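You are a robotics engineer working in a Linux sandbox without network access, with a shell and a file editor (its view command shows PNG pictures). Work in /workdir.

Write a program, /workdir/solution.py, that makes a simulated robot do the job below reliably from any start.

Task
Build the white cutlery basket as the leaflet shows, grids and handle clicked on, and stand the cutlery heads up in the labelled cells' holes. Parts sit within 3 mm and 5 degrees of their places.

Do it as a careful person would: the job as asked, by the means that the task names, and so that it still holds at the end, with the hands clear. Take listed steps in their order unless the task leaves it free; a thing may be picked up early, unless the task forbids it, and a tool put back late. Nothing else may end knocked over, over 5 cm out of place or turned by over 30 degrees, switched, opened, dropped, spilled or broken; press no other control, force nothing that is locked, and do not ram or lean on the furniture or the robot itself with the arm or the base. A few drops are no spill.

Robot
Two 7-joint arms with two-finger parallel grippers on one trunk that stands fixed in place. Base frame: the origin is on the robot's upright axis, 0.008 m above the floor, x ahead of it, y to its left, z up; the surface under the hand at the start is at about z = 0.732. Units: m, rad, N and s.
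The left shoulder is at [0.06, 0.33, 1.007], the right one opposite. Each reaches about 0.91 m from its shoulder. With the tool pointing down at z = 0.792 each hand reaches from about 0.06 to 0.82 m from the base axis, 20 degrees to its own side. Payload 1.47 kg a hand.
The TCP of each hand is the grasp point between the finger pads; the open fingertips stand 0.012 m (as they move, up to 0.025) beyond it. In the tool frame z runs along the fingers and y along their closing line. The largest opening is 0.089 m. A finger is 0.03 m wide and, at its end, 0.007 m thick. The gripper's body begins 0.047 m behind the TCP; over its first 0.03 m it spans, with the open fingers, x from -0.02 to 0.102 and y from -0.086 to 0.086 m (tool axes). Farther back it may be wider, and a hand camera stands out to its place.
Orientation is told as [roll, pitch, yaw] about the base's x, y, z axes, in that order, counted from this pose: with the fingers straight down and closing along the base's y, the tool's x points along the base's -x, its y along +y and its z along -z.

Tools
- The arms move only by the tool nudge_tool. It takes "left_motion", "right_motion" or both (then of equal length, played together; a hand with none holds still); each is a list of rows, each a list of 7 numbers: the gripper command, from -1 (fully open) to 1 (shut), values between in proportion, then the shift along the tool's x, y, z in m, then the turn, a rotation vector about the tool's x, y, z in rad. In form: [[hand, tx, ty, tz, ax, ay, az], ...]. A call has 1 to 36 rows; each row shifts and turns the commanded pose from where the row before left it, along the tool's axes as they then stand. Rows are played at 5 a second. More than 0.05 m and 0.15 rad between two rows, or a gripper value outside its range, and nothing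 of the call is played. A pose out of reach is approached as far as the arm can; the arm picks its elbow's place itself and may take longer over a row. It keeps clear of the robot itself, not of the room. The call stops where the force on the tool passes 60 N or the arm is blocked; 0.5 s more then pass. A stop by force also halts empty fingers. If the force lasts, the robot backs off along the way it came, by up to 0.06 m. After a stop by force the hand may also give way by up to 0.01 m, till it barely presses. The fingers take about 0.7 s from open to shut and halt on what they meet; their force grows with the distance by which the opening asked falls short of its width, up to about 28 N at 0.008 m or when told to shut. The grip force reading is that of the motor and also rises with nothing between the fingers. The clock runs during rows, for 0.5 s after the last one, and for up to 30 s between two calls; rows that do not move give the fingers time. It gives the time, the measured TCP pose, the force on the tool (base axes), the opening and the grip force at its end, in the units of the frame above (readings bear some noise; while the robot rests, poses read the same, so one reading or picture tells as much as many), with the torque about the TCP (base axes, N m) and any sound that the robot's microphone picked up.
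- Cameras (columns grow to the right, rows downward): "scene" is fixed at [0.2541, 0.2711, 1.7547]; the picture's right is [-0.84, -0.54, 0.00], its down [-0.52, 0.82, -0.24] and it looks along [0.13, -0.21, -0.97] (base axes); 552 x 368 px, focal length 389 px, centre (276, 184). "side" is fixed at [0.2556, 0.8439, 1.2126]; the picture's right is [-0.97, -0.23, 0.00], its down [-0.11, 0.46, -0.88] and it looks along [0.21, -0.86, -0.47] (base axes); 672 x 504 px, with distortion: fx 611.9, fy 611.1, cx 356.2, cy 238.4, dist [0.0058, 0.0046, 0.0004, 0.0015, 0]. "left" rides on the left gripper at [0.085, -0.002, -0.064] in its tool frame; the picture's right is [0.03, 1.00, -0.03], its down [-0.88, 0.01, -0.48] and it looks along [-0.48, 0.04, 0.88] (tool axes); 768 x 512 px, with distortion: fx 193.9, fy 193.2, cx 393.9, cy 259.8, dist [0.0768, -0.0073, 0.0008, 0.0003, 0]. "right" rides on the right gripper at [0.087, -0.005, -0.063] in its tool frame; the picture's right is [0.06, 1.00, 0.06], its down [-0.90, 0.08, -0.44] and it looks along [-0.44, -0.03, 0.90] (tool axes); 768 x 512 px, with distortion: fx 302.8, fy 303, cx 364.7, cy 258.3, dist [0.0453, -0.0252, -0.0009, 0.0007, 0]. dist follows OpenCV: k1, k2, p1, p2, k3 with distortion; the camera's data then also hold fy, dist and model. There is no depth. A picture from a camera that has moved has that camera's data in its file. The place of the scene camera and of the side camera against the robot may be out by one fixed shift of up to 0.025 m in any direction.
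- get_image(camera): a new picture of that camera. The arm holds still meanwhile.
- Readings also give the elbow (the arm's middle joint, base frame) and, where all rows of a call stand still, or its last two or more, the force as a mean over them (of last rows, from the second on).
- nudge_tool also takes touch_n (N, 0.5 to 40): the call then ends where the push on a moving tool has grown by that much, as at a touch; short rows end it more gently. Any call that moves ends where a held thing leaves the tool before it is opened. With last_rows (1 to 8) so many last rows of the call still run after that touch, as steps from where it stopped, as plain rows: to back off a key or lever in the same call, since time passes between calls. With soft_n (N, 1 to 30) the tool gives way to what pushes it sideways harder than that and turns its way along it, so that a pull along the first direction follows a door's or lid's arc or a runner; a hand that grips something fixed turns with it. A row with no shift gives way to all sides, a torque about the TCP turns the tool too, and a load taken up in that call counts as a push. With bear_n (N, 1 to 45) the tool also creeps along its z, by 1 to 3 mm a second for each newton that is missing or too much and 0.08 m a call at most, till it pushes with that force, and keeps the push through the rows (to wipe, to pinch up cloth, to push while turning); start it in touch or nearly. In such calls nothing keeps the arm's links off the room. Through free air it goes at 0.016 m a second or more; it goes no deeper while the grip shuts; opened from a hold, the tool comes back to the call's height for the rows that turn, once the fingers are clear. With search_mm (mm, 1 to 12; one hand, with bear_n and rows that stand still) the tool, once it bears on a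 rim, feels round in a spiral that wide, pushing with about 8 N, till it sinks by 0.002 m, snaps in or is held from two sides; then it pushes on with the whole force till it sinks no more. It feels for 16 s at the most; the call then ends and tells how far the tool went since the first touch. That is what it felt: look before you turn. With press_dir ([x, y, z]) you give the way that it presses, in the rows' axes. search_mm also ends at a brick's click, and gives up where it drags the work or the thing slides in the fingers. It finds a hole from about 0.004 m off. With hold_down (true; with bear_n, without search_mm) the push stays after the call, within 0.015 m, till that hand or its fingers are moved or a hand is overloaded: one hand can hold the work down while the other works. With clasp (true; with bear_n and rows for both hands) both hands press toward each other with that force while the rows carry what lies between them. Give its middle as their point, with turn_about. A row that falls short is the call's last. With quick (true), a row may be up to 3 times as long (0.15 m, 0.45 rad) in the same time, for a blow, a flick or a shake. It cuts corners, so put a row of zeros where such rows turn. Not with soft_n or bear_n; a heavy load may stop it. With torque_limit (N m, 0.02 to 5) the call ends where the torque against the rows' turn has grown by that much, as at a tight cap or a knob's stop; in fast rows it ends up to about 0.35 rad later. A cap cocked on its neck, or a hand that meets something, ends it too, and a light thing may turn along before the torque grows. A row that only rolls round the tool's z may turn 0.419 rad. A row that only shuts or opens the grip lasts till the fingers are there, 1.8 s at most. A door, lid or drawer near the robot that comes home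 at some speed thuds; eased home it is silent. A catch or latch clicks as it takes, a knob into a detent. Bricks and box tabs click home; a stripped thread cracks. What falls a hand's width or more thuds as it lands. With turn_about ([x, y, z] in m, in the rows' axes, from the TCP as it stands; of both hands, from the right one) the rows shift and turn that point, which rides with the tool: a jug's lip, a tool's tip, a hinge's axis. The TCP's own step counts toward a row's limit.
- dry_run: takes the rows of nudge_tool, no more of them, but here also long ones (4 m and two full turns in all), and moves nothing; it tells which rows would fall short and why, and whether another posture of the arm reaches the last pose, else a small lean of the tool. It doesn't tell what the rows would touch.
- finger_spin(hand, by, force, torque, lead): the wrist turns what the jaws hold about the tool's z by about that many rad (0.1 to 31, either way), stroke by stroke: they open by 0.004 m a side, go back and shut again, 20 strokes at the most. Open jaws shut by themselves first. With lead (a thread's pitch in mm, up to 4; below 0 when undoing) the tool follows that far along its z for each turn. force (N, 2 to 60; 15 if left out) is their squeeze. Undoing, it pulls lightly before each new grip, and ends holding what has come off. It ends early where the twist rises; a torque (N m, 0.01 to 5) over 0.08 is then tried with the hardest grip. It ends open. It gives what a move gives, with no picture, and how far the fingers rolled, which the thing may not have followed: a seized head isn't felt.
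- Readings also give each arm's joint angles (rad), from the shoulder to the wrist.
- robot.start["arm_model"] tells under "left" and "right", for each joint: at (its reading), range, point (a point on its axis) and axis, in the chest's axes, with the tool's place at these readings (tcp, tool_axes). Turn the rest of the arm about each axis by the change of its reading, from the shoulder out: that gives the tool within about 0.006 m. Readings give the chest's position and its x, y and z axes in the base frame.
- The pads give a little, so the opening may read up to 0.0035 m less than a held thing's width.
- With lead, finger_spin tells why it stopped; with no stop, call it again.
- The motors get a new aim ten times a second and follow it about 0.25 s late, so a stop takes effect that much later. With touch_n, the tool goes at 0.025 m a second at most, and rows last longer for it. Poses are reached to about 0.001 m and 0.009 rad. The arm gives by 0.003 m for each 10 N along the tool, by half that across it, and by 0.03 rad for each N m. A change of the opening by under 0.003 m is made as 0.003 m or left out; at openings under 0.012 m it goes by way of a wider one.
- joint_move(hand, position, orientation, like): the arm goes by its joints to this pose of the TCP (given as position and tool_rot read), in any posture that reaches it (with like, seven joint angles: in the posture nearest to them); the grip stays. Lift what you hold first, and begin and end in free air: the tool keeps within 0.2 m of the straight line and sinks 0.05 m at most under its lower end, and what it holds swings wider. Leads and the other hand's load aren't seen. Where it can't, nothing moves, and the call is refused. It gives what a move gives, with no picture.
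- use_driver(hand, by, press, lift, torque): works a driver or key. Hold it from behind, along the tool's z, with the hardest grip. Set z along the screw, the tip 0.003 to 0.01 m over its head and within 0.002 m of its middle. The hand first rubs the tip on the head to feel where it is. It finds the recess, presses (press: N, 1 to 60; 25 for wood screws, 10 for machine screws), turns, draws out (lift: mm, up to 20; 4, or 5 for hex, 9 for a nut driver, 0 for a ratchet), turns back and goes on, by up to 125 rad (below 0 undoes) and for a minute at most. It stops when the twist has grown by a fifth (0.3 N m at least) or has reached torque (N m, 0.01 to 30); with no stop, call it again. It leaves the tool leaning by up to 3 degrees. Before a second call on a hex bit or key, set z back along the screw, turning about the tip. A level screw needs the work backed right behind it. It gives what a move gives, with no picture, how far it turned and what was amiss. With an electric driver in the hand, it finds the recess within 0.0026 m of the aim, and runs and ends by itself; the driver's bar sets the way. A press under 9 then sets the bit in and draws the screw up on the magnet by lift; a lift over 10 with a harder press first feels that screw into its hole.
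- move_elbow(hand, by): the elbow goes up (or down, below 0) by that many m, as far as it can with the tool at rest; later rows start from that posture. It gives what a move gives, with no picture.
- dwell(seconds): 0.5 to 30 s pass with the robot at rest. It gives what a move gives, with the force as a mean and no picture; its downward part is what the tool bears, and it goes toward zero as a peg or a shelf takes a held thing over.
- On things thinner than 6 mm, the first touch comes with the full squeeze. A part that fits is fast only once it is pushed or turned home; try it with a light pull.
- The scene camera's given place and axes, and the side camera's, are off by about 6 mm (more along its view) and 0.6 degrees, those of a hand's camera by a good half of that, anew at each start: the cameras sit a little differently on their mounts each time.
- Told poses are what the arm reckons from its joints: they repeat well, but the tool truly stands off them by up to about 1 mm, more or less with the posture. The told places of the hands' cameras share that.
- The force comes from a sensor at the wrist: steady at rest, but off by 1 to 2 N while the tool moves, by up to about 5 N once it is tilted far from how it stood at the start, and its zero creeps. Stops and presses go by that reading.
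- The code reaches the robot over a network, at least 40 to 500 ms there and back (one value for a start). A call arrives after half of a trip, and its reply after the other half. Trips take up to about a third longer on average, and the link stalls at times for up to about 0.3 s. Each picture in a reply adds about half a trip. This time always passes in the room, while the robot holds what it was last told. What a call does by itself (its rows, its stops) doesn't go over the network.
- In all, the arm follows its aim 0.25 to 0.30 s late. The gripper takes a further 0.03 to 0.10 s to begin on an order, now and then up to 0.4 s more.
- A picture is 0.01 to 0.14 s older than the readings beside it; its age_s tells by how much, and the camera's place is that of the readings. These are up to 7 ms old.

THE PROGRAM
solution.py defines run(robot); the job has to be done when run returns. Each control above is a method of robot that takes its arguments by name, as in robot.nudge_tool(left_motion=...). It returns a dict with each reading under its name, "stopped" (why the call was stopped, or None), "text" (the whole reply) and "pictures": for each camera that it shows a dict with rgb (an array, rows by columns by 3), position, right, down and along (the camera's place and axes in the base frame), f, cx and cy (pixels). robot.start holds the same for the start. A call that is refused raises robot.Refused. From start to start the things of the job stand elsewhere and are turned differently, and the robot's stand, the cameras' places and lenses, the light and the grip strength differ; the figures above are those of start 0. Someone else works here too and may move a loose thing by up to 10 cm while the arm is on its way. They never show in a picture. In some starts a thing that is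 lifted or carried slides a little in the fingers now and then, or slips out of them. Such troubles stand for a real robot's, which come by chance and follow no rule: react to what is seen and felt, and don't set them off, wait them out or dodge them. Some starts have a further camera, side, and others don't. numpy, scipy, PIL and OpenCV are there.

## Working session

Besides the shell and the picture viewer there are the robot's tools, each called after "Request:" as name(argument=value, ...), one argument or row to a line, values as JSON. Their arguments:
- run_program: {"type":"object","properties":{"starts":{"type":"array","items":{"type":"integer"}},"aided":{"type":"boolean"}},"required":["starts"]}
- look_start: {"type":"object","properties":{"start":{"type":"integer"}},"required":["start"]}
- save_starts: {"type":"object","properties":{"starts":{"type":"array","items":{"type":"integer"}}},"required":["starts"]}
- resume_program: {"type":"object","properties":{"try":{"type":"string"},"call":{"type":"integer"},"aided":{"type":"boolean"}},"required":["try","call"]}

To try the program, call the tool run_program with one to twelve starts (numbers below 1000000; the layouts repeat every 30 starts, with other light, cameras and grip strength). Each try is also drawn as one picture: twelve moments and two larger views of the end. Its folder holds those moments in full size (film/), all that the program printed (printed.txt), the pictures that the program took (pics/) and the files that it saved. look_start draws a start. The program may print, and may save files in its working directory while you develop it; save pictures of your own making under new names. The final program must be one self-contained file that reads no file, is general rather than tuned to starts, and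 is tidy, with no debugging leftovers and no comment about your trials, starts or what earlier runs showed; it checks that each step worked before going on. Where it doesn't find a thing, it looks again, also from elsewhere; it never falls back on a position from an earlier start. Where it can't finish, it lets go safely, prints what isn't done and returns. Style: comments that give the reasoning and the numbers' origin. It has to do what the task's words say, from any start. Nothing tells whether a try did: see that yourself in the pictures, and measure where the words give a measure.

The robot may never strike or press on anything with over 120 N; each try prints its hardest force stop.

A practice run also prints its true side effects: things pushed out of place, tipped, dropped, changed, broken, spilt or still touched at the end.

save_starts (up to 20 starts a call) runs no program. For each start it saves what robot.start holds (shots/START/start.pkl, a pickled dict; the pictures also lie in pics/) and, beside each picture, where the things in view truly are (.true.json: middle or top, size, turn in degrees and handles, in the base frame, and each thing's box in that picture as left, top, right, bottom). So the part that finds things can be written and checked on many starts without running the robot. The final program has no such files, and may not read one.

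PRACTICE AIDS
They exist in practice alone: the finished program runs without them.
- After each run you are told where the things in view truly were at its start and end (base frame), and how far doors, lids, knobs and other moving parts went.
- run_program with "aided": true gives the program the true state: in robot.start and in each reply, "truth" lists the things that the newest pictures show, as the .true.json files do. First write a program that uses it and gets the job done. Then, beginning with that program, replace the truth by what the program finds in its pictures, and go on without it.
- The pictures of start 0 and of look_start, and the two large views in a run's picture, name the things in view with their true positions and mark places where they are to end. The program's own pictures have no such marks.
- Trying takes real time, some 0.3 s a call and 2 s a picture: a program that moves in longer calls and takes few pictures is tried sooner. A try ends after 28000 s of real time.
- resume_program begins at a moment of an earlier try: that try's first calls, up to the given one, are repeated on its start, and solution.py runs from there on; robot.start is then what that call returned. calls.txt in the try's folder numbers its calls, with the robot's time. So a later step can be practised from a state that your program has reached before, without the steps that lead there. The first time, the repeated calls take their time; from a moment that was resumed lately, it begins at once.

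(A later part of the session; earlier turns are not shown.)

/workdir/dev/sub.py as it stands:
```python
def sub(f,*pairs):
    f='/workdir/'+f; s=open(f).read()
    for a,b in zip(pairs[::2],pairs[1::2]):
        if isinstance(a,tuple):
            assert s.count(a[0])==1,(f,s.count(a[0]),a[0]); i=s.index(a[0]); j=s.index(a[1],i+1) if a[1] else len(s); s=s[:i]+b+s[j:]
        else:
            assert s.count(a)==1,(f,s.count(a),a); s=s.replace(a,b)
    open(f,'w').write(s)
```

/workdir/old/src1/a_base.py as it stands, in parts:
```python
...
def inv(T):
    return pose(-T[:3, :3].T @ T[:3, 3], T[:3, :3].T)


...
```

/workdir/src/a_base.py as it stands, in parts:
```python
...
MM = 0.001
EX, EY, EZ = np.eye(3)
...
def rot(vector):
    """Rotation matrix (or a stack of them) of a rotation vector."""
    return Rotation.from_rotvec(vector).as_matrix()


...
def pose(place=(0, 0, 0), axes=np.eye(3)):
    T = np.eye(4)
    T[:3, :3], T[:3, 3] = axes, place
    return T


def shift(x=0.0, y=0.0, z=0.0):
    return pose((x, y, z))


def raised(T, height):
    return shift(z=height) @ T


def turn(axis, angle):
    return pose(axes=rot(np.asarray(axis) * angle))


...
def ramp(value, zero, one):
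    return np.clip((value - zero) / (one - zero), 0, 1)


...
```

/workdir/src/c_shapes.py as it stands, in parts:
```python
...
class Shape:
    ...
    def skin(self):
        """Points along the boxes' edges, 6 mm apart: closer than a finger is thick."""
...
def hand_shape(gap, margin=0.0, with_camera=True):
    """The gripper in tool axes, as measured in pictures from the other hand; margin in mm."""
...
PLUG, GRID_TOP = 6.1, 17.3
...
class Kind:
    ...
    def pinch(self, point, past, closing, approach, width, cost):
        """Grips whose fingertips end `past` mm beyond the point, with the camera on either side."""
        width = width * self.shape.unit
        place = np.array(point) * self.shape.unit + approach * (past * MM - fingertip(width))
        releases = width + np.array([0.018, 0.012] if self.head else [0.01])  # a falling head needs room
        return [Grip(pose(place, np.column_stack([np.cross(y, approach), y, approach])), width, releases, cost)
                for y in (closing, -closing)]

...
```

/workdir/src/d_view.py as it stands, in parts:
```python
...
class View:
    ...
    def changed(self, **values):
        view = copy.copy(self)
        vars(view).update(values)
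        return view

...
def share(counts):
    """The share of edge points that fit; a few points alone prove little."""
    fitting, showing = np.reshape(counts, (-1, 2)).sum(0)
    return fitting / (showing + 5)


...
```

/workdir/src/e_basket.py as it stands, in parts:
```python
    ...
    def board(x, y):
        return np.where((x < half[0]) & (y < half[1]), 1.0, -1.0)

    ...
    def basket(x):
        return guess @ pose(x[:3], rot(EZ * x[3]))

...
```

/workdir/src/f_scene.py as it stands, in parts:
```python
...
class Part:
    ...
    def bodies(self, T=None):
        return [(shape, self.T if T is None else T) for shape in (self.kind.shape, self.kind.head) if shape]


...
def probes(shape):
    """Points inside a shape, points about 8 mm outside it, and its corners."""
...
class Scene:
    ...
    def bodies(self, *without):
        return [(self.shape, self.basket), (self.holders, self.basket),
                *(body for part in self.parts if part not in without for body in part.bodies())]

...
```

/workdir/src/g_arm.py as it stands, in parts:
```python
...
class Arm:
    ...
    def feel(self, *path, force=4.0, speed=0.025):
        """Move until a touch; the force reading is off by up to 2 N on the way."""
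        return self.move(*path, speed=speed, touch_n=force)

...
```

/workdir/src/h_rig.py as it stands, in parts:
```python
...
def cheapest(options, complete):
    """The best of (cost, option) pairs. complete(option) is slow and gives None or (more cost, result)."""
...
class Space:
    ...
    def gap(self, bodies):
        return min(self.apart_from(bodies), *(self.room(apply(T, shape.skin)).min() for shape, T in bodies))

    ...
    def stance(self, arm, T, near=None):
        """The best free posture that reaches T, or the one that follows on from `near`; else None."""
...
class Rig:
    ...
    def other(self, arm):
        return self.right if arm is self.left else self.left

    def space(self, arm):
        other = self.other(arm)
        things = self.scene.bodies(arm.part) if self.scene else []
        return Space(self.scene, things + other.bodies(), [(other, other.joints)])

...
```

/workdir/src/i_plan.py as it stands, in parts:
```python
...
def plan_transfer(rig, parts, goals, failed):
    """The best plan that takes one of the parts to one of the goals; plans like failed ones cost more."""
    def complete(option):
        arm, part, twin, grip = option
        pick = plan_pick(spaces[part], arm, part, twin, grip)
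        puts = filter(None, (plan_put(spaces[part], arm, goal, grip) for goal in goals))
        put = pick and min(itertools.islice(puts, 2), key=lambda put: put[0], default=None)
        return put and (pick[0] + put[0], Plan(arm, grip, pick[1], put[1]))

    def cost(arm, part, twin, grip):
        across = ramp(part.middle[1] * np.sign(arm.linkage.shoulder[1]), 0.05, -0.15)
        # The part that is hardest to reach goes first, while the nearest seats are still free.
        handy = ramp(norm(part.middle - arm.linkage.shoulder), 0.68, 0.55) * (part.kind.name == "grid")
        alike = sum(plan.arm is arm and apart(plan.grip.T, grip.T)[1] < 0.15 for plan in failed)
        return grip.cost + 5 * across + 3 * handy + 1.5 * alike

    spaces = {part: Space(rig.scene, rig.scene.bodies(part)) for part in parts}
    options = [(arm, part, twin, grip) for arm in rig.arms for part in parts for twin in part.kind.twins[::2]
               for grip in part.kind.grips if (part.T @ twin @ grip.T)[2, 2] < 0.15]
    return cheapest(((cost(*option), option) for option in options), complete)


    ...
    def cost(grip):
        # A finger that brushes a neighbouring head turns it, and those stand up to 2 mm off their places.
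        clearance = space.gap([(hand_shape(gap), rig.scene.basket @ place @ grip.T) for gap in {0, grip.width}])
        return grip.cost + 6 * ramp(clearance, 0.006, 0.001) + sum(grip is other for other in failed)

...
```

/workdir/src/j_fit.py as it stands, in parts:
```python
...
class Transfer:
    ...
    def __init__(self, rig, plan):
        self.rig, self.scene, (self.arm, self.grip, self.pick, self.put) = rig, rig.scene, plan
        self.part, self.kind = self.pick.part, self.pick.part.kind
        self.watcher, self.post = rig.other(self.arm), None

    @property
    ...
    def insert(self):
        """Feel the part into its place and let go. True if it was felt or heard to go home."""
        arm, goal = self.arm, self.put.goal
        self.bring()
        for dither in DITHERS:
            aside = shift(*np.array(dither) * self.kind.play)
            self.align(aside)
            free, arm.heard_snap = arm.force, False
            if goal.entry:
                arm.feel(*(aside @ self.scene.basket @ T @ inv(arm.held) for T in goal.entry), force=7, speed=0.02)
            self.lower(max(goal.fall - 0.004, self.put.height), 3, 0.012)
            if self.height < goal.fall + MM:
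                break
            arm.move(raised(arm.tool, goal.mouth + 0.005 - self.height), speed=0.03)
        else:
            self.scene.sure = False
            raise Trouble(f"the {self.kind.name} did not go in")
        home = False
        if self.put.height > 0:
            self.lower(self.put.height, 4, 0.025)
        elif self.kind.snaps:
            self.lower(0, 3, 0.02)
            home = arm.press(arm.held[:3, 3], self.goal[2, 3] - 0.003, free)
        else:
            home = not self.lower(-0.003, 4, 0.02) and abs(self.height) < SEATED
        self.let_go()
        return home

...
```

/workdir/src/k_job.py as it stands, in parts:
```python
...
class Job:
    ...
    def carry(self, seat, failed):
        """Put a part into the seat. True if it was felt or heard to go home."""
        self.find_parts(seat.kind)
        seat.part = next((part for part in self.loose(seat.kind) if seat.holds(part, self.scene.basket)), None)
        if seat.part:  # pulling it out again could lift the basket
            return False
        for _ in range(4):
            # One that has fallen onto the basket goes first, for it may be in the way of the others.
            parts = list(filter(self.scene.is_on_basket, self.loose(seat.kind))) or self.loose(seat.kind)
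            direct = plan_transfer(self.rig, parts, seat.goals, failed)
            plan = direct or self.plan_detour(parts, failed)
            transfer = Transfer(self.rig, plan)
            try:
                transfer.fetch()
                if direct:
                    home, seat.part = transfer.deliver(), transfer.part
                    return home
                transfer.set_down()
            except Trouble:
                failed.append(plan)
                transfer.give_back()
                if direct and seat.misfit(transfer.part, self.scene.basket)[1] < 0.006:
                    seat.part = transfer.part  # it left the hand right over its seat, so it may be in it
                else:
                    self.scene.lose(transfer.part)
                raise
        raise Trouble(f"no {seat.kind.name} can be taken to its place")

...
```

```bash
cd /workdir; PYTHONPATH=dev python3 - <<'E'
from sub import sub
sub('src/k_job.py','''                    seat.part = transfer.part  # it left the hand right over its seat, so it may be in it
''','''                    # It left the hand right over its seat, so it may be in it.
                    seat.part, seat.clicked = transfer.part, seat.kind.snaps and plan.arm.heard_snap
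''')
sub('src/j_fit.py','''            free, arm.heard_snap = arm.force, False
''','''            free = arm.force
''','''        self.watcher, self.post = rig.other(self.arm), None
''','''        self.watcher, self.post, self.arm.heard_snap = rig.other(self.arm), None, False
''')
E
cat src/a_base.py src/b_kin.py src/e_basket.py src/h_rig.py; sed -n 1,95p src/d_view.py
```

```text
import collections
import contextlib
import copy
import functools
import itertools
import warnings

import cv2
import numpy as np
from numpy.linalg import inv
from scipy.spatial.transform import Rotation

MM = 0.001
EX, EY, EZ = np.eye(3)


class Trouble(Exception):
    """A step did not work; the message says what was seen or felt."""


# ----------------------------------------------------------------------------------------------
# Poses (4 x 4 matrices)
# ----------------------------------------------------------------------------------------------

def rot(vector):
    """Rotation matrix (or a stack of them) of a rotation vector."""
    return Rotation.from_rotvec(vector).as_matrix()


def rotvec(matrix):
    return Rotation.from_matrix(matrix[..., :3, :3]).as_rotvec()


def pose(place=(0, 0, 0), axes=np.eye(3)):
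    T = np.eye(4)
    T[:3, :3], T[:3, 3] = axes, place
    return T


def shift(x=0.0, y=0.0, z=0.0):
    return pose((x, y, z))


def raised(T, height):
    return shift(z=height) @ T


def turn(axis, angle):
    return pose(axes=rot(np.asarray(axis) * angle))


def apply(T, points):
    return np.asarray(points, float) @ T[:3, :3].T + T[:3, 3]


def norm(v):
    return np.linalg.norm(v, axis=-1)


def unit(v):
    return v / np.maximum(norm(v), 1e-12)[..., None]


def apart(A, B):
    """Distance and angle between two poses."""
    return norm(A[:3, 3] - B[:3, 3]), norm(rotvec(inv(A) @ B))


def between(A, B, share):
    """The pose that lies this share of the straight way from A to B."""
    return pose(A[:3, 3] + share * (B[:3, 3] - A[:3, 3]), A[:3, :3] @ rot(share * rotvec(inv(A) @ B)))


def nudged(x):
    """The small move with the shift x[:3] and the turn x[3:6]."""
    return pose(x[:3], rot(x[3:6]))


def about(point, T):
    """The move T, with its turn made about this point."""
    return pose(point) @ T @ pose(-np.asarray(point))


def ramp(value, zero, one):
    return np.clip((value - zero) / (one - zero), 0, 1)


def lattice(*axes):
    return np.stack(np.meshgrid(*axes, indexing="ij"), -1).reshape(-1, len(axes))


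def in_batches(function, *arrays):
    """Apply a function to long arrays piece by piece, to save memory."""
    return np.concatenate([function(*batch) for batch in zip(*(np.array_split(array, 40) for array in arrays))])


def wrap(angle):
    return (angle + np.pi) % (2 * np.pi) - np.pi


def hand_pose(place, heading=0.0, lean=0.0):
    """Fingers down, the camera on the side that `heading` points to, the fingers leant that way.

    With heading 0 the camera is on the far side, which puts the last joint mid-range.
    """
    return pose(place, rot(EZ * heading) @ rot(EX * np.pi) @ rot(EY * lean))


# ----------------------------------------------------------------------------------------------
# Arm geometry
# ----------------------------------------------------------------------------------------------

class Linkage:
    """One arm's joints (axes z y z y z y z when all read zero), with a closed-form inverse."""

    def __init__(self, model, chest):
        T, points, axes = np.eye(4), [], []
        for axis, point, angle in zip(model["axis"], model["point"], model["at"]):
            axes.append(T[:3, :3] @ axis)
            points.append(apply(T, point))
            T = T @ about(point, turn(unit(np.array(axis)), -angle))
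        self.shoulder = points[1] + chest
        self.upper, self.fore = points[3] - points[1], points[5] - points[3]
        self.wrist = apply(T, model["tcp"]) - points[5]
        self.sign = np.round(np.sum(axes, axis=1))
        self.low, self.high = np.array(model["range"]).T

    def forward(self, q):
        """For rows of joint angles: tool poses, and balls (points, radii) that wrap the links."""
        q = np.atleast_2d(q) * self.sign
        frames = list(itertools.accumulate(
            (rot(q[:, [i]] * (EY if i % 2 else EZ)) for i in range(7)), np.matmul))
        elbow = self.shoulder + frames[2] @ self.upper
        wrist = elbow + frames[3] @ self.fore
        tool = np.tile(np.eye(4), (len(q), 1, 1))
        tool[:, :3, :3], tool[:, :3, 3] = frames[6] @ rot(EZ * np.pi), wrist + frames[5] @ self.wrist
        # The forearm starts about 0.1 m to the right of the elbow and curves in toward the wrist.
        balls = [elbow, elbow + frames[3] @ [0, -0.1, 0], elbow + frames[3] @ [-0.06, -0.09, 0.12],
                 wrist - frames[3] @ [0, 0, 0.11], wrist, wrist + frames[4] @ [0, 0.06, 0],
                 tool[:, :3, 3] - 0.25 * tool[:, :3, 2], tool[:, :3, 3] - 0.17 * tool[:, :3, 2]]
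        return tool, np.stack(balls, 1), np.array([0.06, 0.05, 0.04, 0.05, 0.05, 0.045, 0.05, 0.045])

    def inverse(self, T, margin=0.12):
        """All postures that reach T, this far inside the joint limits; the last joint is swept."""
        q7 = np.tile(np.arange(-3.0, 3.0, 0.02), 2)
        branch = np.repeat([1, -1], len(q7) // 2)
        hand = T[:3, :3] @ rot(-(q7 + np.pi)[:, None] * EZ)
        reach = T[:3, 3] - hand @ self.wrist - self.shoulder
        a, b = norm(self.upper), norm(self.fore)
        bend = np.arccos(np.clip((norm(reach) ** 2 - a * a - b * b) / (2 * a * b), -1, 1))
        q4 = bend + np.arctan2(self.upper[0], self.upper[2]) - np.arctan2(self.fore[0], self.fore[2])
        knee = rot(q4[:, None] * EY)
        # Swing the bent arm onto the wrist, then about that line till joints 5 and 6 are square.
        own, line = unit(self.upper + knee @ self.fore), unit(reach)
        swing = rot(unit(np.cross(own, line)) * np.arccos(np.clip(np.sum(own * line, 1), -1, 1))[:, None])
        fore, pin = (swing @ knee)[:, :, 2], hand[:, :, 1]
        c = np.sum(fore * line, 1) * np.sum(pin * line, 1)
        u, v = np.sum(fore * pin, 1) - c, np.sum(np.cross(line, fore) * pin, 1)
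        ratio = -c / np.maximum(np.hypot(u, v), 1e-9)
        upper = rot(line * (np.arctan2(v, u) + branch * np.arccos(np.clip(ratio, -1, 1)))[:, None]) @ swing
        rest = (upper @ knee).transpose(0, 2, 1) @ hand
        q = np.stack([np.arctan2(upper[:, 1, 2], upper[:, 0, 2]), np.arccos(np.clip(upper[:, 2, 2], -1, 1)),
                      np.arctan2(upper[:, 2, 1], -upper[:, 2, 0]), q4,
                      np.arctan2(-rest[:, 0, 1], rest[:, 1, 1]), np.arctan2(-rest[:, 2, 0], rest[:, 2, 2]), q7], 1)
        q = q[(abs(ratio) <= 1) & (bend > 2 * margin)]
        twin = q.copy()
        twin[:, :3] = wrap(q[:, :3] * [1, -1, 1] + [np.pi, 0, np.pi])
        q = np.vstack([q, twin]) * self.sign
        return q[np.all((q > self.low + margin) & (q < self.high - margin), axis=1)]




# ----------------------------------------------------------------------------------------------
# Finding the board and the basket, and calibrating the hand cameras on the basket's rim
# ----------------------------------------------------------------------------------------------

RIM_CORNERS = np.array([(x * (RIM[0] - WALL) / 2, y * (RIM[1] - WALL) / 2, RIM[2])
                        for x in (-1, 1) for y in (-1, 1)]) * MM


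def level_map(views, feature, frame, size, cell):
    """A feature of the pictures' colours, mapped onto the x-y plane of `frame`."""
    x, y = (spaced(s / 2, cell) for s in size)
    points = apply(frame, np.stack([*np.meshgrid(x, y, indexing="ij"), np.zeros((len(x), len(y)))], -1))
    total, count = 0.0, 0.0
    for view in views:
        shown = view.shows(points.reshape(-1, 3)).reshape(points.shape[:2])
        total, count = total + shown * feature(view.colours(view.project(points))), count + shown
    return (total / np.maximum(count, 1)).astype(np.float32), points.reshape(-1, 3)


def match_pattern(image, pattern, half, cell, angle):
    """Score and cell at which a rectangular pattern, turned by angle, best fits a level map.

    pattern(x, y) is positive where the feature should be high and negative where it should be low.
    """
    c, s = np.cos(angle), np.sin(angle)
    cells = np.ceil(abs(np.array([[c, s], [s, c]])) @ half / cell)
    x, y = np.meshgrid(*(np.arange(-n, n + 1) * cell for n in cells), indexing="ij")
    u, v = abs(c * x + s * y), abs(c * y - s * x)
    kernel = pattern(u, v) * ((u < half[0]) & (v < half[1]))
    kernel = kernel.clip(0) / kernel.clip(0).sum() - kernel.clip(max=0) / kernel.clip(max=0).sum()
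    score = cv2.filter2D(image, -1, kernel.astype(np.float32), borderType=cv2.BORDER_REPLICATE)
    return score.max(), score.argmax()


def find_board(views, z):
    """The wooden rectangle on the green table: a score from 0 to 1, and the basket's rough pose."""
    def wooden(c):
        return ramp(c[..., 0] - c[..., 2], 0, 40) * (c[..., 0] > 0.9 * c[..., 1])

    def board(x, y):
        return np.where((x < half[0]) & (y < half[1]), 1.0, -1.0)

    cell, half = 0.005, BOARD[:2] * MM / 2
    image, points = level_map(views, wooden, shift(0.55, 0, z), (1.0, 1.5), cell)
    (score, place), angle = max((match_pattern(image, board, half + 0.04, cell, a), a)
                                for a in np.radians(np.arange(-45, 46)))
    return score, pose(points[place], rot(EZ * angle)) @ shift(-BOARD_X * MM)


def rim_corners(view, guess):
    """Pixels of the corners of the thin white rim, which is sought within a few cm of the guess."""
    def match(size, angle):
        def rim(x, y):  # the short ends count thrice, or they would not fix its length
            off = abs(np.maximum(x - half[0], y - half[1]))
            return np.clip(1.5 - off / MM, -1, 1) * (off < 0.0045) * np.where(y > half[1] - 0.006, 3, 1)

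        half = size * RIM_CORNERS[-1, :2]
        return match_pattern(image, rim, half + 0.005, MM, angle), size, angle

    image, points = level_map([view], lambda c: c.min(-1), guess @ shift(z=RIM[2] * MM), (0.15, 0.38), MM)
    (_, place), size, angle = max(match(size, angle) for size in np.arange(0.86, 1.15, 0.012)
                                  for angle in np.radians(np.arange(-4, 4.1, 0.8)))
    return view.project(apply(pose(points[place], guess[:3, :3] @ rot(EZ * angle)), RIM_CORNERS * [size, size, 0]))


def calibrate(close, far, guess):
    """The basket's pose and scale, and the worst camera's share of rim edges that fit.

    It also corrects the cameras' seats, by the rim and by the open fingers that each camera sees.
    Close pictures show the whole rim and start the fit; far ones tell the scale from the distance.
    """
    def basket(x):
        return guess @ pose(x[:3], rot(EZ * x[3]))

    def placing(x):
        scaled = basket(x) @ np.diag([1 + x[4]] * 3 + [1])
        moves = [nudged(move) for move in x[5:].reshape(-1, 6)]
        hands = [inv(view.told @ moves[cameras.index(view.camera)]) @ view.tool for view in views]
        return [hand @ off @ inv(view.tool) @ scaled for hand, off, view in zip(hands, moves[2:], views)] + hands

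    def corner_misfit(x):
        return np.ravel([view.pixels(apply(M, RIM_CORNERS)) - uv for view, M, uv in zip(close, placing(x), corners)])

    views, corners = close + far, [rim_corners(view, guess) for view in close]
    cameras = list(dict.fromkeys(view.camera for view in views))
    spread = [0.05, 0.05, 0.05, 0.1, 0.05] + 2 * SEAT_ERROR + len(views) * TOOL_ERROR
    x, rim, fingers = np.zeros(len(spread)), basket_shape(1.0), open_fingertips()
    for cut in (100, 20, 5):
        x = solve(corner_misfit, x, spread, cut)
    terms = [(view, rim, []) for view in views] + [(view.changed(blinds=[]), fingers, []) for view in views]
    x, counts = fit_edges(terms, placing, spread, (5, 3, 3, 2, 1.5, 1.5), x)
    for view, off in zip(views, x[17:].reshape(-1, 6)):
        view.camera.fix = nudged(x[5 + 6 * cameras.index(view.camera):])
        view.told = view.tool @ inv(view.tool @ nudged(off)) @ view.told
    return basket(x), 1 + x[4], min(share([c for c, v in zip(counts, views) if v.camera is camera]) for camera in cameras)


# ----------------------------------------------------------------------------------------------
# Moving both arms among the things
# ----------------------------------------------------------------------------------------------

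TRAVEL_HEIGHT = 0.115  # over the board: above any loose part, wherever it may have been put
SIGHT_LEAN = 0.305     # the cameras' freest line of sight is this far from the fingers' direction

Stance = collections.namedtuple("Stance", "T joints cost")


def cheapest(options, complete):
    """The best of (cost, option) pairs. complete(option) is slow and gives None or (more cost, result)."""
    best_cost, best, in_vain = np.inf, None, 0
    for cost, option in sorted(options, key=lambda pair: pair[0]):
        if cost >= best_cost - 0.3 - 0.03 * in_vain:  # the longer the search, the more it has to promise
            break
        found, in_vain = complete(option), in_vain + 1
        if found and cost + found[0] < best_cost:
            best_cost, best, in_vain = cost + found[0], found[1], 0
    return best


def is_cramped(T):
    """Joint moves are refused that bring the wrist, 0.3 m behind the TCP, near the mast or a shoulder."""
    return apply(T, -0.3 * EZ)[0] < 0.21


class Space:
    """Clearance from the room, from (shape, pose) pairs and from arms given as (arm, joints)."""

    def __init__(self, scene, bodies, arms=()):
        self.scene, self.back = scene, scene and scene.free_depth()
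        self.points = np.vstack([np.full((1, 3), 9.0)] + [apply(T, shape.skin) for shape, T in bodies])
        self.radii = np.zeros(len(self.points))
        for arm, joints in arms:
            _, balls, radii = arm.linkage.forward(joints)
            self.points, self.radii = np.vstack([self.points, balls[0]]), np.append(self.radii, radii)

    def room(self, points):
        """Distance from the top, the wall beyond the table's right end and the leaflet behind the board."""
        if not self.scene:
            return points[..., 1] + 0.49
        x, y, z = np.moveaxis(apply(inv(self.scene.basket), points), -1, 0)
        leaflet = np.maximum(0.8 * (self.back + 0.72 * z - x), np.maximum(abs(y) - 0.3, z - 0.27))
        return np.minimum(self.scene.over_top(points), np.minimum(y + 0.63, leaflet))

    def apart_from(self, bodies):
        """The bodies' distance from the things, up to 0.1 m."""
        gaps = []
        for shape, T in bodies:
            points = apply(inv(T), self.points)
            near = np.all((points > shape.skin.min(0) - 0.1) & (points < shape.skin.max(0) + 0.1), axis=1)
            gaps.append(np.min(shape.distance(points[near]) - self.radii[near], initial=0.1))
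        return min(gaps)

    def gap(self, bodies):
        return min(self.apart_from(bodies), *(self.room(apply(T, shape.skin)).min() for shape, T in bodies))

    def link_gap(self, arm, joints):
        _, (balls,), radii = arm.linkage.forward(joints)
        return min((norm(balls[:, None] - self.points) - self.radii - radii[:, None]).min(),
                   (self.room(balls) - radii).min())

    def stance(self, arm, T, near=None):
        """The best free posture that reaches T, or the one that follows on from `near`; else None."""
        linkage = arm.linkage
        q = linkage.inverse(T)
        if not len(q):
            return None
        _, balls, radii = linkage.forward(q)
        room = (self.room(balls) - radii).min(1)
        slack = np.minimum(q - linkage.low, linkage.high - q).min(1)
        # Best is an untwisted arm with its elbow up and bent, off the wall and off its joint limits.
        cost = (0.5 * abs(q[:, 2]) + 5 * (q[:, 5] < 0) + 2 * ramp(balls[:, 0, 2] - linkage.shoulder[2], 0.1, -0.05)
                + 2 * ramp(room, 0.05, 0) + 2 * ramp(slack, 0.35, 0.1) + 2 * ramp(q[:, 3], 1.15, 0.6)
                + 2 * (abs(q[:, 0]) > 2))
        order = cost + 0.15 * norm(q - arm.joints) if near is None else norm(q - near) + 0.3 * cost
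        for i in np.argsort(order + 99 * (room < 0.005))[:40:8]:
            if self.link_gap(arm, q[i]) > 0.005 and (near is None or abs(q[i] - near).max() < 0.9):
                return Stance(T, q[i], cost[i])
        return None


class Rig:
    """Both arms. Long ways go by the joints, so that the elbows' places are chosen here."""

    def __init__(self, robot):
        self.left, self.right = self.arms = Arm(robot, "left"), Arm(robot, "right")
        self.scene = None

    def other(self, arm):
        return self.right if arm is self.left else self.left

    def space(self, arm):
        other = self.other(arm)
        things = self.scene.bodies(arm.part) if self.scene else []
        return Space(self.scene, things + other.bodies(), [(other, other.joints)])

    def height(self, arm, T):
        """How high the lowest point of the hand and its load would be over the board."""
        lowest = min(apply(place, shape.skin)[:, 2].min() for shape, place in arm.bodies(T))
        return lowest - self.scene.basket[2, 3] if self.scene else np.inf

    def picture(self, arm):
        picture = arm.robot.get_image(camera=arm.name)["pictures"][arm.name]
        return View(picture, arm.camera, arm.tool, [(hand_shape(a.gap, 2.0, a is not arm), a.tool) for a in self.arms])

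    def _ways_out(self, arm, stance, space):
        """Stances in free air that a straight line joins to this one, with their distances."""
        T, ways = stance.T, []
        up = EZ * max(0.0, TRAVEL_HEIGHT - self.height(arm, T))
        home, tight = unit((arm.linkage.shoulder - T[:3, 3]) * [1, 1, 0]), space.gap(arm.bodies(T))
        steps = [0 * EZ] + [d * way for d in (0.04, 0.09, 0.16) for way in (-T[:3, 2], EZ, unit(EZ + home), home)]
        for step in np.unique(np.round(steps, 2), axis=0):
            out = pose(up + step) @ T
            shares = np.linspace(1, 0, int(norm(up + step) / 0.015) + 1, endpoint=False)
            if all(space.gap(arm.bodies(between(T, out, s))) > min(tight - MM, 0.003 + 0.01 * s) for s in shares):
                way = space.stance(arm, out, stance.joints)
                if way:
                    ways.append(way._replace(cost=norm(step) + 0.02 * way.cost + is_cramped(out)))
        return ways

    def _swing_is_free(self, arm, start, end, space):
        q = np.linspace(start, end, int(abs(end - start).max() / 0.07) + 3)
        return all(self.height(arm, T) > TRAVEL_HEIGHT - 0.008 and space.gap(arm.bodies(T)) > 0.01
                   and space.link_gap(arm, joints) > 0 for T, joints in zip(arm.linkage.forward(q)[0][1:], q[1:]))

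    def _over_basket(self, arm, start, end):
        """How far a swing carries the load over the basket or behind it."""
        if not arm.part:
            return 0.0
        tools = arm.linkage.forward(np.linspace(start.joints, end.joints, 20))[0]
        places = (inv(self.scene.basket) @ tools @ arm.held @ pose(arm.part.kind.middle))[:, :2, 3]
        return norm(np.diff(places, axis=0)) @ ((places[1:, 0] > -0.06) & (abs(places[1:, 1]) < 0.16))

    def _routes(self, arm, stance, refused):
        """Stances with free swings between them: direct ones, and as a last resort with a turning point.

        Loads go along the basket's front where they can: no finger could fetch a part out of a cell.
        """
        space, linkage, random = self.space(arm), arm.linkage, np.random.default_rng(0)
        ends = [end for end in self._ways_out(arm, stance, space) if all(apart(end.T, T)[0] > MM for T in refused)]
        pairs = sorted(itertools.product(self._ways_out(arm, Stance(arm.aim, arm.joints, 0), space), ends),
                       key=lambda pair: pair[0].cost + pair[1].cost + 2 * self._over_basket(arm, *pair))
        yield from (pair for pair in pairs if self._swing_is_free(arm, pair[0].joints, pair[1].joints, space))
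        if not any(map(self.is_parked, self.arms)):
            return
        for (start, end), spread in zip(itertools.cycle(pairs), np.linspace(0.2, 0.8, 600)):
            via = np.clip(random.normal((start.joints + end.joints) / 2, spread), linkage.low + 0.3, linkage.high - 0.3)
            if all(self._swing_is_free(arm, via, joints, space) for joints in (start.joints, end.joints)):
                yield start, Stance(linkage.forward(via)[0][0], via, 0), end

    def travel_over(self, arm, stance, has_right_of_way=True):
        """Swing to free air next to the stance, from where a straight line leads to it."""
        refused = []
        while len(refused) < 4 and (route := next(self._routes(arm, stance, refused), None)):
            start, *stops = route
            if apart(arm.aim, start.T)[0] > MM and not arm.move(start.T):
                raise Trouble(f"the {arm.name} hand was stopped on its way up")
            if all(arm.swing(stop.T, stop.joints) for stop in stops):
                return
            refused.append(stops[-1].T)
        if not has_right_of_way or self.is_parked(self.other(arm)):
            raise Trouble(f"no free way for the {arm.name} hand")
        self.park(self.other(arm))
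        self.travel_over(arm, stance)

    def make_room(self, arm, stance, T, gap):
        """Park the other arm if it is near this hand's way from the stance to T."""
        other = self.other(arm)
        space = Space(None, other.bodies(), [(other, other.joints)])
        hands = [(hand_shape(gap), between(stance.T, T, share)) for share in (0, 0.5, 1)]
        if min(space.gap(hands), space.link_gap(arm, stance.joints)) < 0.02 and not self.is_parked(other):
            self.park(other)

    def travel(self, arm, stance, has_right_of_way=True):
        self.travel_over(arm, stance, has_right_of_way)
        if apart(arm.aim, stance.T)[0] > MM and not arm.move(stance.T, speed=0.1):
            raise Trouble(f"the {arm.name} hand was stopped on its way in")

    @staticmethod
    def park_pose(arm):
        return hand_pose(arm.linkage.shoulder * [1, 0.9, 1] + [0.33, 0.05, 0.08], 0, SIGHT_LEAN)

    def is_parked(self, arm):
        return arm.parking or apart(arm.tool, self.park_pose(arm))[0] < 0.01

    def park(self, arm):
        stance = self.space(arm).stance(arm, self.park_pose(arm))
        if not stance:
            raise Trouble(f"no room to park the {arm.name} hand")
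        arm.parking = True
        try:
            self.travel(arm, stance)
        finally:
            arm.parking = False

    def vantage(self, arm, points, azimuth, tilt, distance, space, blinds):
        """A stance from which the camera sees the points past the blinds, about as asked.

        The line of sight is tilted from straight down toward the azimuth, which is in the basket's axes.
        """
        def complete(option):
            aside, steeper, farther, heading = option
            swing = rot((tilt + steeper) * rot(EZ * (yaw + azimuth + aside)) @ -EY)
            eye = points.mean(0) + swing @ EZ * distance * farther
            axes = swing @ hand_pose(eye, heading, SIGHT_LEAN)[:3, :3]
            T = pose(eye - axes @ arm.mount[:3, 3], axes)
            if is_cramped(T) or self.height(arm, T) < TRAVEL_HEIGHT or space.gap(arm.bodies(T)) < 0.025:
                return None
            stance = space.stance(arm, T)
            hidden = np.any([s.hides(apply(inv(B), points), apply(inv(B), eye)) for s, B in blinds], axis=0)
            return stance and (0.3 * stance.cost + 3 * np.mean(hidden), stance)

        yaw = rotvec(self.scene.basket)[2]
        options = itertools.product((0, 0.25, -0.25, 0.5, -0.5, 0.9, -0.9), (0, 0.2, -0.2, 0.4, -0.4, 0.7),
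                                    (1, 1.2, 1.5), (0, 0.7, -0.7, 1.5, -1.5))
        return cheapest((((abs(a) + abs(s) + 2 * (f - 1) + 0.3 * abs(h)), (a, s, f, h)) for a, s, f, h in options), complete)

    def face(self, arm, points, sight):
        """Turn the camera on the points from about this (azimuth, tilt, distance); False if it can't be."""
        stance = self.vantage(arm, points, *sight, self.space(arm), self.other(arm).bodies())
        with contextlib.suppress(Trouble):
            if stance:
                self.travel(arm, stance)
                return True
        return False

    def look(self, arm, points, sights):
        return [self.picture(arm) for sight in sights if self.face(arm, points, sight)]


# ----------------------------------------------------------------------------------------------
# Pictures and model fitting
# ----------------------------------------------------------------------------------------------

# How far a camera's told seat and the told pose of a tool may be out (shift, turn).
SEAT_ERROR = [0.004] * 3 + [0.005] * 3
TOOL_ERROR = [0.0003] * 3 + [0.0007] * 3


class Camera:
    """What is learnt about a camera during the job: its true seat and how it shows colours."""

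    def __init__(self):
        self.fix = np.eye(4)
        self.gain = np.ones(3, np.float32)
        self.white = self.wood = self.table = None


def told_place(picture):
    axes = np.column_stack([picture["right"], picture["down"], picture["along"]])
    return pose(picture["position"], rot(rotvec(axes)))


class View:
    """One picture from the hand at `tool`; `blinds` are the hands' (shape, pose) pairs."""

    def __init__(self, picture, camera, tool, blinds):
        self.rgb = np.asarray(picture["rgb"], np.float32)
        self.camera, self.tool, self.blinds = camera, tool, blinds
        self.told = told_place(picture)
        self.focal = np.array([picture["f"], picture.get("fy", picture["f"])], np.float32)
        self.centre = np.array([picture["cx"], picture["cy"]], np.float32) - 0.5
        self.lens = [float(k) for k in picture.get("dist", np.zeros(5))]

    @property
    def T(self):
        return self.told @ self.camera.fix

    def changed(self, **values):
        view = copy.copy(self)
        vars(view).update(values)
        return view

    def pixels(self, points):
        """Pixels of points in camera axes; far off the picture where the lens model folds back."""
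        x, y = (points[..., i] / np.maximum(points[..., 2], 1e-3) for i in (0, 1))
        k1, k2, p1, p2, k3 = self.lens
        r = x * x + y * y
        gain = 1 + r * (k1 + r * (k2 + r * k3))
        uv = np.stack([x * gain + 2 * p1 * x * y + p2 * (r + 2 * x * x),
                       y * gain + p1 * (r + 2 * y * y) + 2 * p2 * x * y], -1) * self.focal + self.centre
        uv[(r > 4) | (1 + r * (3 * k1 + 5 * r * k2) < 0.6)] = -1000
        return uv

    def project(self, points):
        return self.pixels(apply(inv(self.T), points))

    def holds(self, uv, border=2):
        height, width = self.rgb.shape[:2]
        return (abs(uv[..., 0] - width / 2) < width / 2 - border) & (abs(uv[..., 1] - height / 2) < height / 2 - border)

    def shows(self, points, bodies=()):
        """Which points are in the picture and behind neither a hand nor these (shape, pose) pairs."""
        shown = self.holds(self.project(points))
        for shape, T in [*bodies, *self.blinds]:
            shown[shown] = ~shape.hides(apply(inv(T), points[shown]), apply(inv(T), self.T[:3, 3]))
        return shown

    def depths(self, bodies):
        """For each pixel, how deep (up to 1 m) it sees before a hand or one of the bodies is in the way."""
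        height, width = self.rgb.shape[:2]
        bent = (lattice(np.arange(1.5, height, 4), np.arange(1.5, width, 4))[:, ::-1] - self.centre) / self.focal
        rays = cv2.undistortPoints(bent[:, None], np.eye(3), np.array(self.lens))[:, 0]
        ends = apply(self.T, np.column_stack([rays, np.ones(len(rays))]))
        depths = np.min([shape.entry(apply(inv(T), ends), apply(inv(T), self.T[:3, 3]))
                         for shape, T in [*bodies, *self.blinds]], axis=0)
        return cv2.resize(depths.reshape(height // 4, -1).astype(np.float32), (width, height),
                          interpolation=cv2.INTER_NEAREST)

    def colours(self, uv):
        """White-balanced colours at a 2-d array of pixels."""
        return cv2.remap(self.rgb, uv.astype(np.float32), None, cv2.INTER_LINEAR) * self.camera.gain

    def on_level(self, points, z):
        """Where the lines of sight to these points pass the height z."""
        eye = self.T[:3, 3]
        return eye + (points - eye) * ((z - eye[2]) / (points[..., 2:] - eye[2]))


def sample(views, points, bodies=()):
    """The colours of these points in all the pictures that show them."""
    return np.vstack([view.colours(view.project(points)[None])[0][view.shows(points, bodies)] for view in views])
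```

```bash
cd /workdir; cat src/*.py > /tmp/all.py; python3 - <<'E'
import ast,re,collections
s=open('/tmp/all.py').read(); t=ast.parse(s)
words=collections.Counter(re.findall(r'\w+',s))
for n in ast.walk(t):
    if isinstance(n,(ast.FunctionDef,ast.ClassDef)) and words[n.name]<2: print('unused',n.name)
    if isinstance(n,ast.FunctionDef):
        st={x.id for x in ast.walk(n) if isinstance(x,ast.Name) and isinstance(x.ctx,ast.Store)}|{a.arg for a in n.args.args}
        ld={x.id for x in ast.walk(n) if isinstance(x,ast.Name) and isinstance(x.ctx,ast.Load)}
        if st-ld-{'_','self'}: print('unused local',n.name,st-ld-{'_','self'})
        if n.end_lineno-n.lineno>32: print('long',n.name,n.end_lineno-n.lineno)
st={x.attr for x in ast.walk(t) if isinstance(x,ast.Attribute) and isinstance(x.ctx,ast.Store)}
ld={x.attr for x in ast.walk(t) if isinstance(x,ast.Attribute) and isinstance(x.ctx,ast.Load)}
print('attrs',st-ld)
for n in t.body:
    if isinstance(n,ast.Assign):
        for x in ast.walk(n.targets[0]):
            if isinstance(x,ast.Name) and words[x.id]<2: print('unused const',x.id)
print(words['changed'],words['dry_run'])
E
awk 'length>120{print FILENAME":"FNR": "length": "$0}' src/*.py; cat dev/mk.sh dev/e10.py
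```

```text
long find_edges 41
unused run
unused on_level
unused local cost {'twin'}
attrs set()
2 0
src/c_shapes.py:263: 122:         kind.grips += kind.pinch((0, 0, 76.4 - 9), 9 * np.cos(2 * lean).clip(0.4), EY, rot(EY * lean) @ -EZ, 4, abs(lean))
src/c_shapes.py:268: 125:         kind.grips += kind.pinch(EZ * z + 1.3 * down - 15 / scale * along, 0, closing, approach, width, cost + 2 * abs(lean))
src/c_shapes.py:298: 123:         kind.grips += kind.pinch((13 * side, 0, GRID_TOP / 2), 0, EZ, rot(EZ * lean) @ EX * -side, GRID_TOP, 4 + abs(lean))
src/d_view.py:175: 122:         fitting = np.maximum(like[:, :-10] * (1 - 0.7 * like[:, 10:]), 0.7 * ramp(own[:, :-10] - own[:, 10:], 0.03, 0.15))
src/e_basket.py:97: 122:     return basket(x), 1 + x[4], min(share([c for c, v in zip(counts, views) if v.camera is camera]) for camera in cameras)
src/f_scene.py:96: 121:         core, halo, corners = (places[:, None] + (p - kind.middle) @ axes.transpose(0, 2, 1) for p in probes(kind.shape))
src/f_scene.py:111: 128:         axes = np.concatenate([np.tile(kind.laid, (20000, 1, 1)), Rotation.from_quat(random.normal(size=(8000, 4))).as_matrix(),
src/f_scene.py:191: 122:         covers += [(part.kind.shape, part.T @ shift(d, d, -MM)) for part in fast for d in (-MM, MM)]  # flush with the rim
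src/f_scene.py:279: 126:         inside = [shape.distance(apply(inv(place), core)) < (2 * MM if shape.colour else 0) for shape, place in self.bodies()]
src/h_rig.py:220: 125:         return cheapest((((abs(a) + abs(s) + 2 * (f - 1) + 0.3 * abs(h)), (a, s, f, h)) for a, s, f, h in options), complete)
src/i_plan.py:33: 123:     if not stance or space.gap([(hand_shape(grip.width), T)]) < 0 or not space.stance(arm, raised(T, 0.12), stance.joints):
src/i_plan.py:127: 135:     ways = [rot(EZ * angle) @ scene.basket[:3, 0] * length for angle in np.arange(8) * np.pi / 4 for length in (0.03, 0.06, 0.12, 0.2)]
src/i_plan.py:138: 121:         T = pose(np.array([x, y, 0]) * scene.unit, rot(EZ * quarter * np.pi / 2) @ rest) @ pose(-kind.shape.skin.mean(0))
src/j_fit.py:98: 122:             T, counts = fit_pose(self.kind.shape, self.part.T @ pads @ start @ inv(pads), views, others, (5, 2.5, 1.5, 1),
src/k_job.py:15: 126:         self.goals = [Goal(self.place @ twin, [self.place @ step @ twin for step in kind.entry], kind.mouth, kind.guided - MM)
src/k_job.py:198: 126:             facing = [view for view in views if not kind.head or abs(unit(apply(inv(place @ pivot), view.T[:3, 3]))[0]) > 0.2]
src/k_job.py:248: 121:             flat = arm.feel(place @ turn(EZ, -twist) @ grip.T @ shift(z=reach), speed=0.015) and 0.0003 < arm.gap < 0.008
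cat src/*.py dev/spy.py dev/e10.py > solution.py && python3 -c "import solution" && rm -rf __pycache__
_run=run
def run(robot):
    global SPY
    SPY=Spy(robot); hooks(); hooks2()
    try: _run(SPY)
    finally: dump('truth',SPY.truths); P('end',time.process_time())
```

```bash
cd /workdir; PYTHONPATH=dev python3 - <<'E'
from sub import sub
sub('src/c_shapes.py',
'''        kind.grips += kind.pinch((0, 0, 76.4 - 9), 9 * np.cos(2 * lean).clip(0.4), EY, rot(EY * lean) @ -EZ, 4, abs(lean))
''','''        past = 9 * np.cos(2 * lean).clip(0.4)
        kind.grips += kind.pinch((0, 0, 76.4 - 9), past, EY, rot(EY * lean) @ -EZ, 4, abs(lean))
''',
'''        kind.grips += kind.pinch(EZ * z + 1.3 * down - 15 / scale * along, 0, closing, approach, width, cost + 2 * abs(lean))
''','''        tips = EZ * z + 1.3 * down - 15 / scale * along
        kind.grips += kind.pinch(tips, 0, closing, approach, width, cost + 2 * abs(lean))
''',
'''        kind.grips += kind.pinch((13 * side, 0, GRID_TOP / 2), 0, EZ, rot(EZ * lean) @ EX * -side, GRID_TOP, 4 + abs(lean))
''','''        tips = (13 * side, 0, GRID_TOP / 2)
        kind.grips += kind.pinch(tips, 0, EZ, rot(EZ * lean) @ EX * -side, GRID_TOP, 4 + abs(lean))
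''')
sub('src/d_view.py',
'''        fitting = np.maximum(like[:, :-10] * (1 - 0.7 * like[:, 10:]), 0.7 * ramp(own[:, :-10] - own[:, 10:], 0.03, 0.15))
''','''        fitting = np.maximum(like[:, :-10] * (1 - 0.7 * like[:, 10:]),
                             0.7 * ramp(own[:, :-10] - own[:, 10:], 0.03, 0.15))
''',
('''
    def on_level(''','''

def sample('''),'',
'''    def changed(self, **values):
        view = copy.copy(self)
        vars(view).update(values)
        return view
''','''    def without_blinds(self):
        view = copy.copy(self)
        view.blinds = []
        return view
''')
sub('src/e_basket.py','view.changed(blinds=[])','view.without_blinds()',
'''    return basket(x), 1 + x[4], min(share([c for c, v in zip(counts, views) if v.camera is camera]) for camera in cameras)
''','''    shares = [share([count for count, view in zip(counts, views) if view.camera is camera]) for camera in cameras]
    return basket(x), 1 + x[4], min(shares)
''')
sub('src/f_scene.py',
'''        core, halo, corners = (places[:, None] + (p - kind.middle) @ axes.transpose(0, 2, 1) for p in probes(kind.shape))
''','''        core, halo, corners = (places[:, None] + (points - kind.middle) @ axes.transpose(0, 2, 1)
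                               for points in probes(kind.shape))
''',
'''(20000, 1, 1)), Rotation.from_quat''','''(20000, 1, 1)),
                               Rotation.from_quat''',
'''        covers += [(part.kind.shape, part.T @ shift(d, d, -MM)) for part in fast for d in (-MM, MM)]  # flush with the rim
''','''        # A grid is flush with the rim, so it is taken a little larger to be sure that it covers it.
        covers += [(part.kind.shape, part.T @ shift(d, d, -MM)) for part in fast for d in (-MM, MM)]
''',
'''(2 * MM if shape.colour else 0) for shape, place in self.bodies()]''','''(2 * MM if shape.colour else 0)
                  for shape, place in self.bodies()]''')
sub('src/h_rig.py',
'''        return cheapest((((abs(a) + abs(s) + 2 * (f - 1) + 0.3 * abs(h)), (a, s, f, h)) for a, s, f, h in options), complete)
''','''        return cheapest(((cost(*option), option) for option in options), complete)
''',
'''        def complete(option):
            aside, steeper,''','''        def cost(aside, steeper, farther, heading):
            return abs(aside) + abs(steeper) + 2 * (farther - 1) + 0.3 * abs(heading)

        def complete(option):
            aside, steeper,''')
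sub('src/i_plan.py',
'''    if not stance or space.gap([(hand_shape(grip.width), T)]) < 0 or not space.stance(arm, raised(T, 0.12), stance.joints):
        return None
''','''    fits = stance and space.gap([(hand_shape(grip.width), T)]) >= 0
    if not fits or not space.stance(arm, raised(T, 0.12), stance.joints):
        return None
''',
''' * length for angle in np.arange(8)''',''' * length
            for angle in np.arange(8)''',
'''        T = pose(np.array([x, y, 0]) * scene.unit, rot(EZ * quarter * np.pi / 2) @ rest) @ pose(-kind.shape.skin.mean(0))
''','''        axes = rot(EZ * quarter * np.pi / 2) @ rest
        T = pose(np.array([x, y, 0]) * scene.unit, axes) @ pose(-kind.shape.skin.mean(0))
''',
'''    def cost(arm, part, twin, grip):''','''    def cost(option):
        arm, part, _, grip = option''',
'''    return cheapest(((cost(*option), option) for option in options), complete)''','''    return cheapest(((cost(option), option) for option in options), complete)''')
sub('src/j_fit.py',
'''@ inv(pads), views, others, (5, 2.5, 1.5, 1),
                                 (0.003,''','''@ inv(pads), views, others,
                                 (5, 2.5, 1.5, 1), (0.003,''')
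sub('src/k_job.py',
'''for step in kind.entry], kind.mouth, kind.guided - MM)
                      for twin in kind.twins[:2]]''','''for step in kind.entry],
                           kind.mouth, kind.guided - MM) for twin in kind.twins[:2]]''',
'''            facing = [view for view in views if not kind.head or abs''','''            facing = [view for view in views
                      if not kind.head or abs''',
'''            flat = arm.feel(place @ turn(EZ, -twist) @ grip.T @ shift(z=reach), speed=0.015) and 0.0003 < arm.gap < 0.008
''','''            righted = arm.feel(place @ turn(EZ, -twist) @ grip.T @ shift(z=reach), speed=0.015)
            flat = righted and 0.0003 < arm.gap < 0.008  # a fork's head is 2 mm thick, a spoon's bowl up to 7
''')
sub('src/a_base.py','import collections\n','''"""Builds the cutlery basket and stands the cutlery in it.

The leaflet's order is: two dividers, three grids, the handle, then forks, spoons and teaspoons.

1. Both hand cameras survey the board. The basket's rim gives its pose, the size of the kit and the
   cameras' true seats; the parts are found by their colours and measured by their outlines.
2. For each place in turn, the hand and the grip are chosen that can take a part there without
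   touching anything else. The part is looked at again as the hand comes down, in case it was moved.
3. Over its place, the part is measured against the basket, with the other hand's camera watching from
   the side, and then felt in. Grids and handle are pressed till they click, and cutlery is stood
   upright with its head along the basket.
4. Each step is checked by sight, touch or sound. A part that is lost is sought anew and tried again.

Lengths are in m and angles in rad, except in the models, which are given in mm.
"""

import collections
''')
E
awk 'length>120{print FILENAME":"FNR": "length": "$0}' src/*.py; tail -8 src/b_kin.py | cat -A | cut -c1-60; grep -h "square True" runs/04*/trace.txt | sed 's/.*\[//;s/\]//' | sort -n | uniq -c | tr '\n' ' '; grep -n "changed(" dev/*.py | head -3
```

```text
                      np.arctan2(-rest[:, 0, 1], rest[:, 1, 
        q = q[(abs(ratio) <= 1) & (bend > 2 * margin)]$
        twin = q.copy()$
        twin[:, :3] = wrap(q[:, :3] * [1, -1, 1] + [np.pi, 0
        q = np.vstack([q, twin]) * self.sign$
        return q[np.all((q > self.low + margin) & (q < self.
$
$
      4 2.7       4 2.8       2 2.9      13 5.2       4 5.3       4 5.5 
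```

```bash
cd /workdir; PYTHONPATH=dev python3 - <<'E'
from sub import sub
sub('src/k_job.py',"# a fork's head is 2 mm thick, a spoon's bowl up to 7","# the heads are 3 to 6 mm deep")
s=open('src/b_kin.py').read().rstrip('\n')+'\n'; open('src/b_kin.py','w').write(s)
E
cat src/*.py | awk 'NF==0{b++;next} {if(b>2)print NR": "b; b=0}'; cat > dev/fin.sh <<'E'
cat src/*.py > solution.py && python3 -c "import solution" && rm -rf __pycache__ && wc solution.py
E
bash dev/mk.sh; rm -rf old/src9; cp -r src old/src9; df -h . | tail -1
```

```text
/dev/vda        252G   13G   69G  16% /
```

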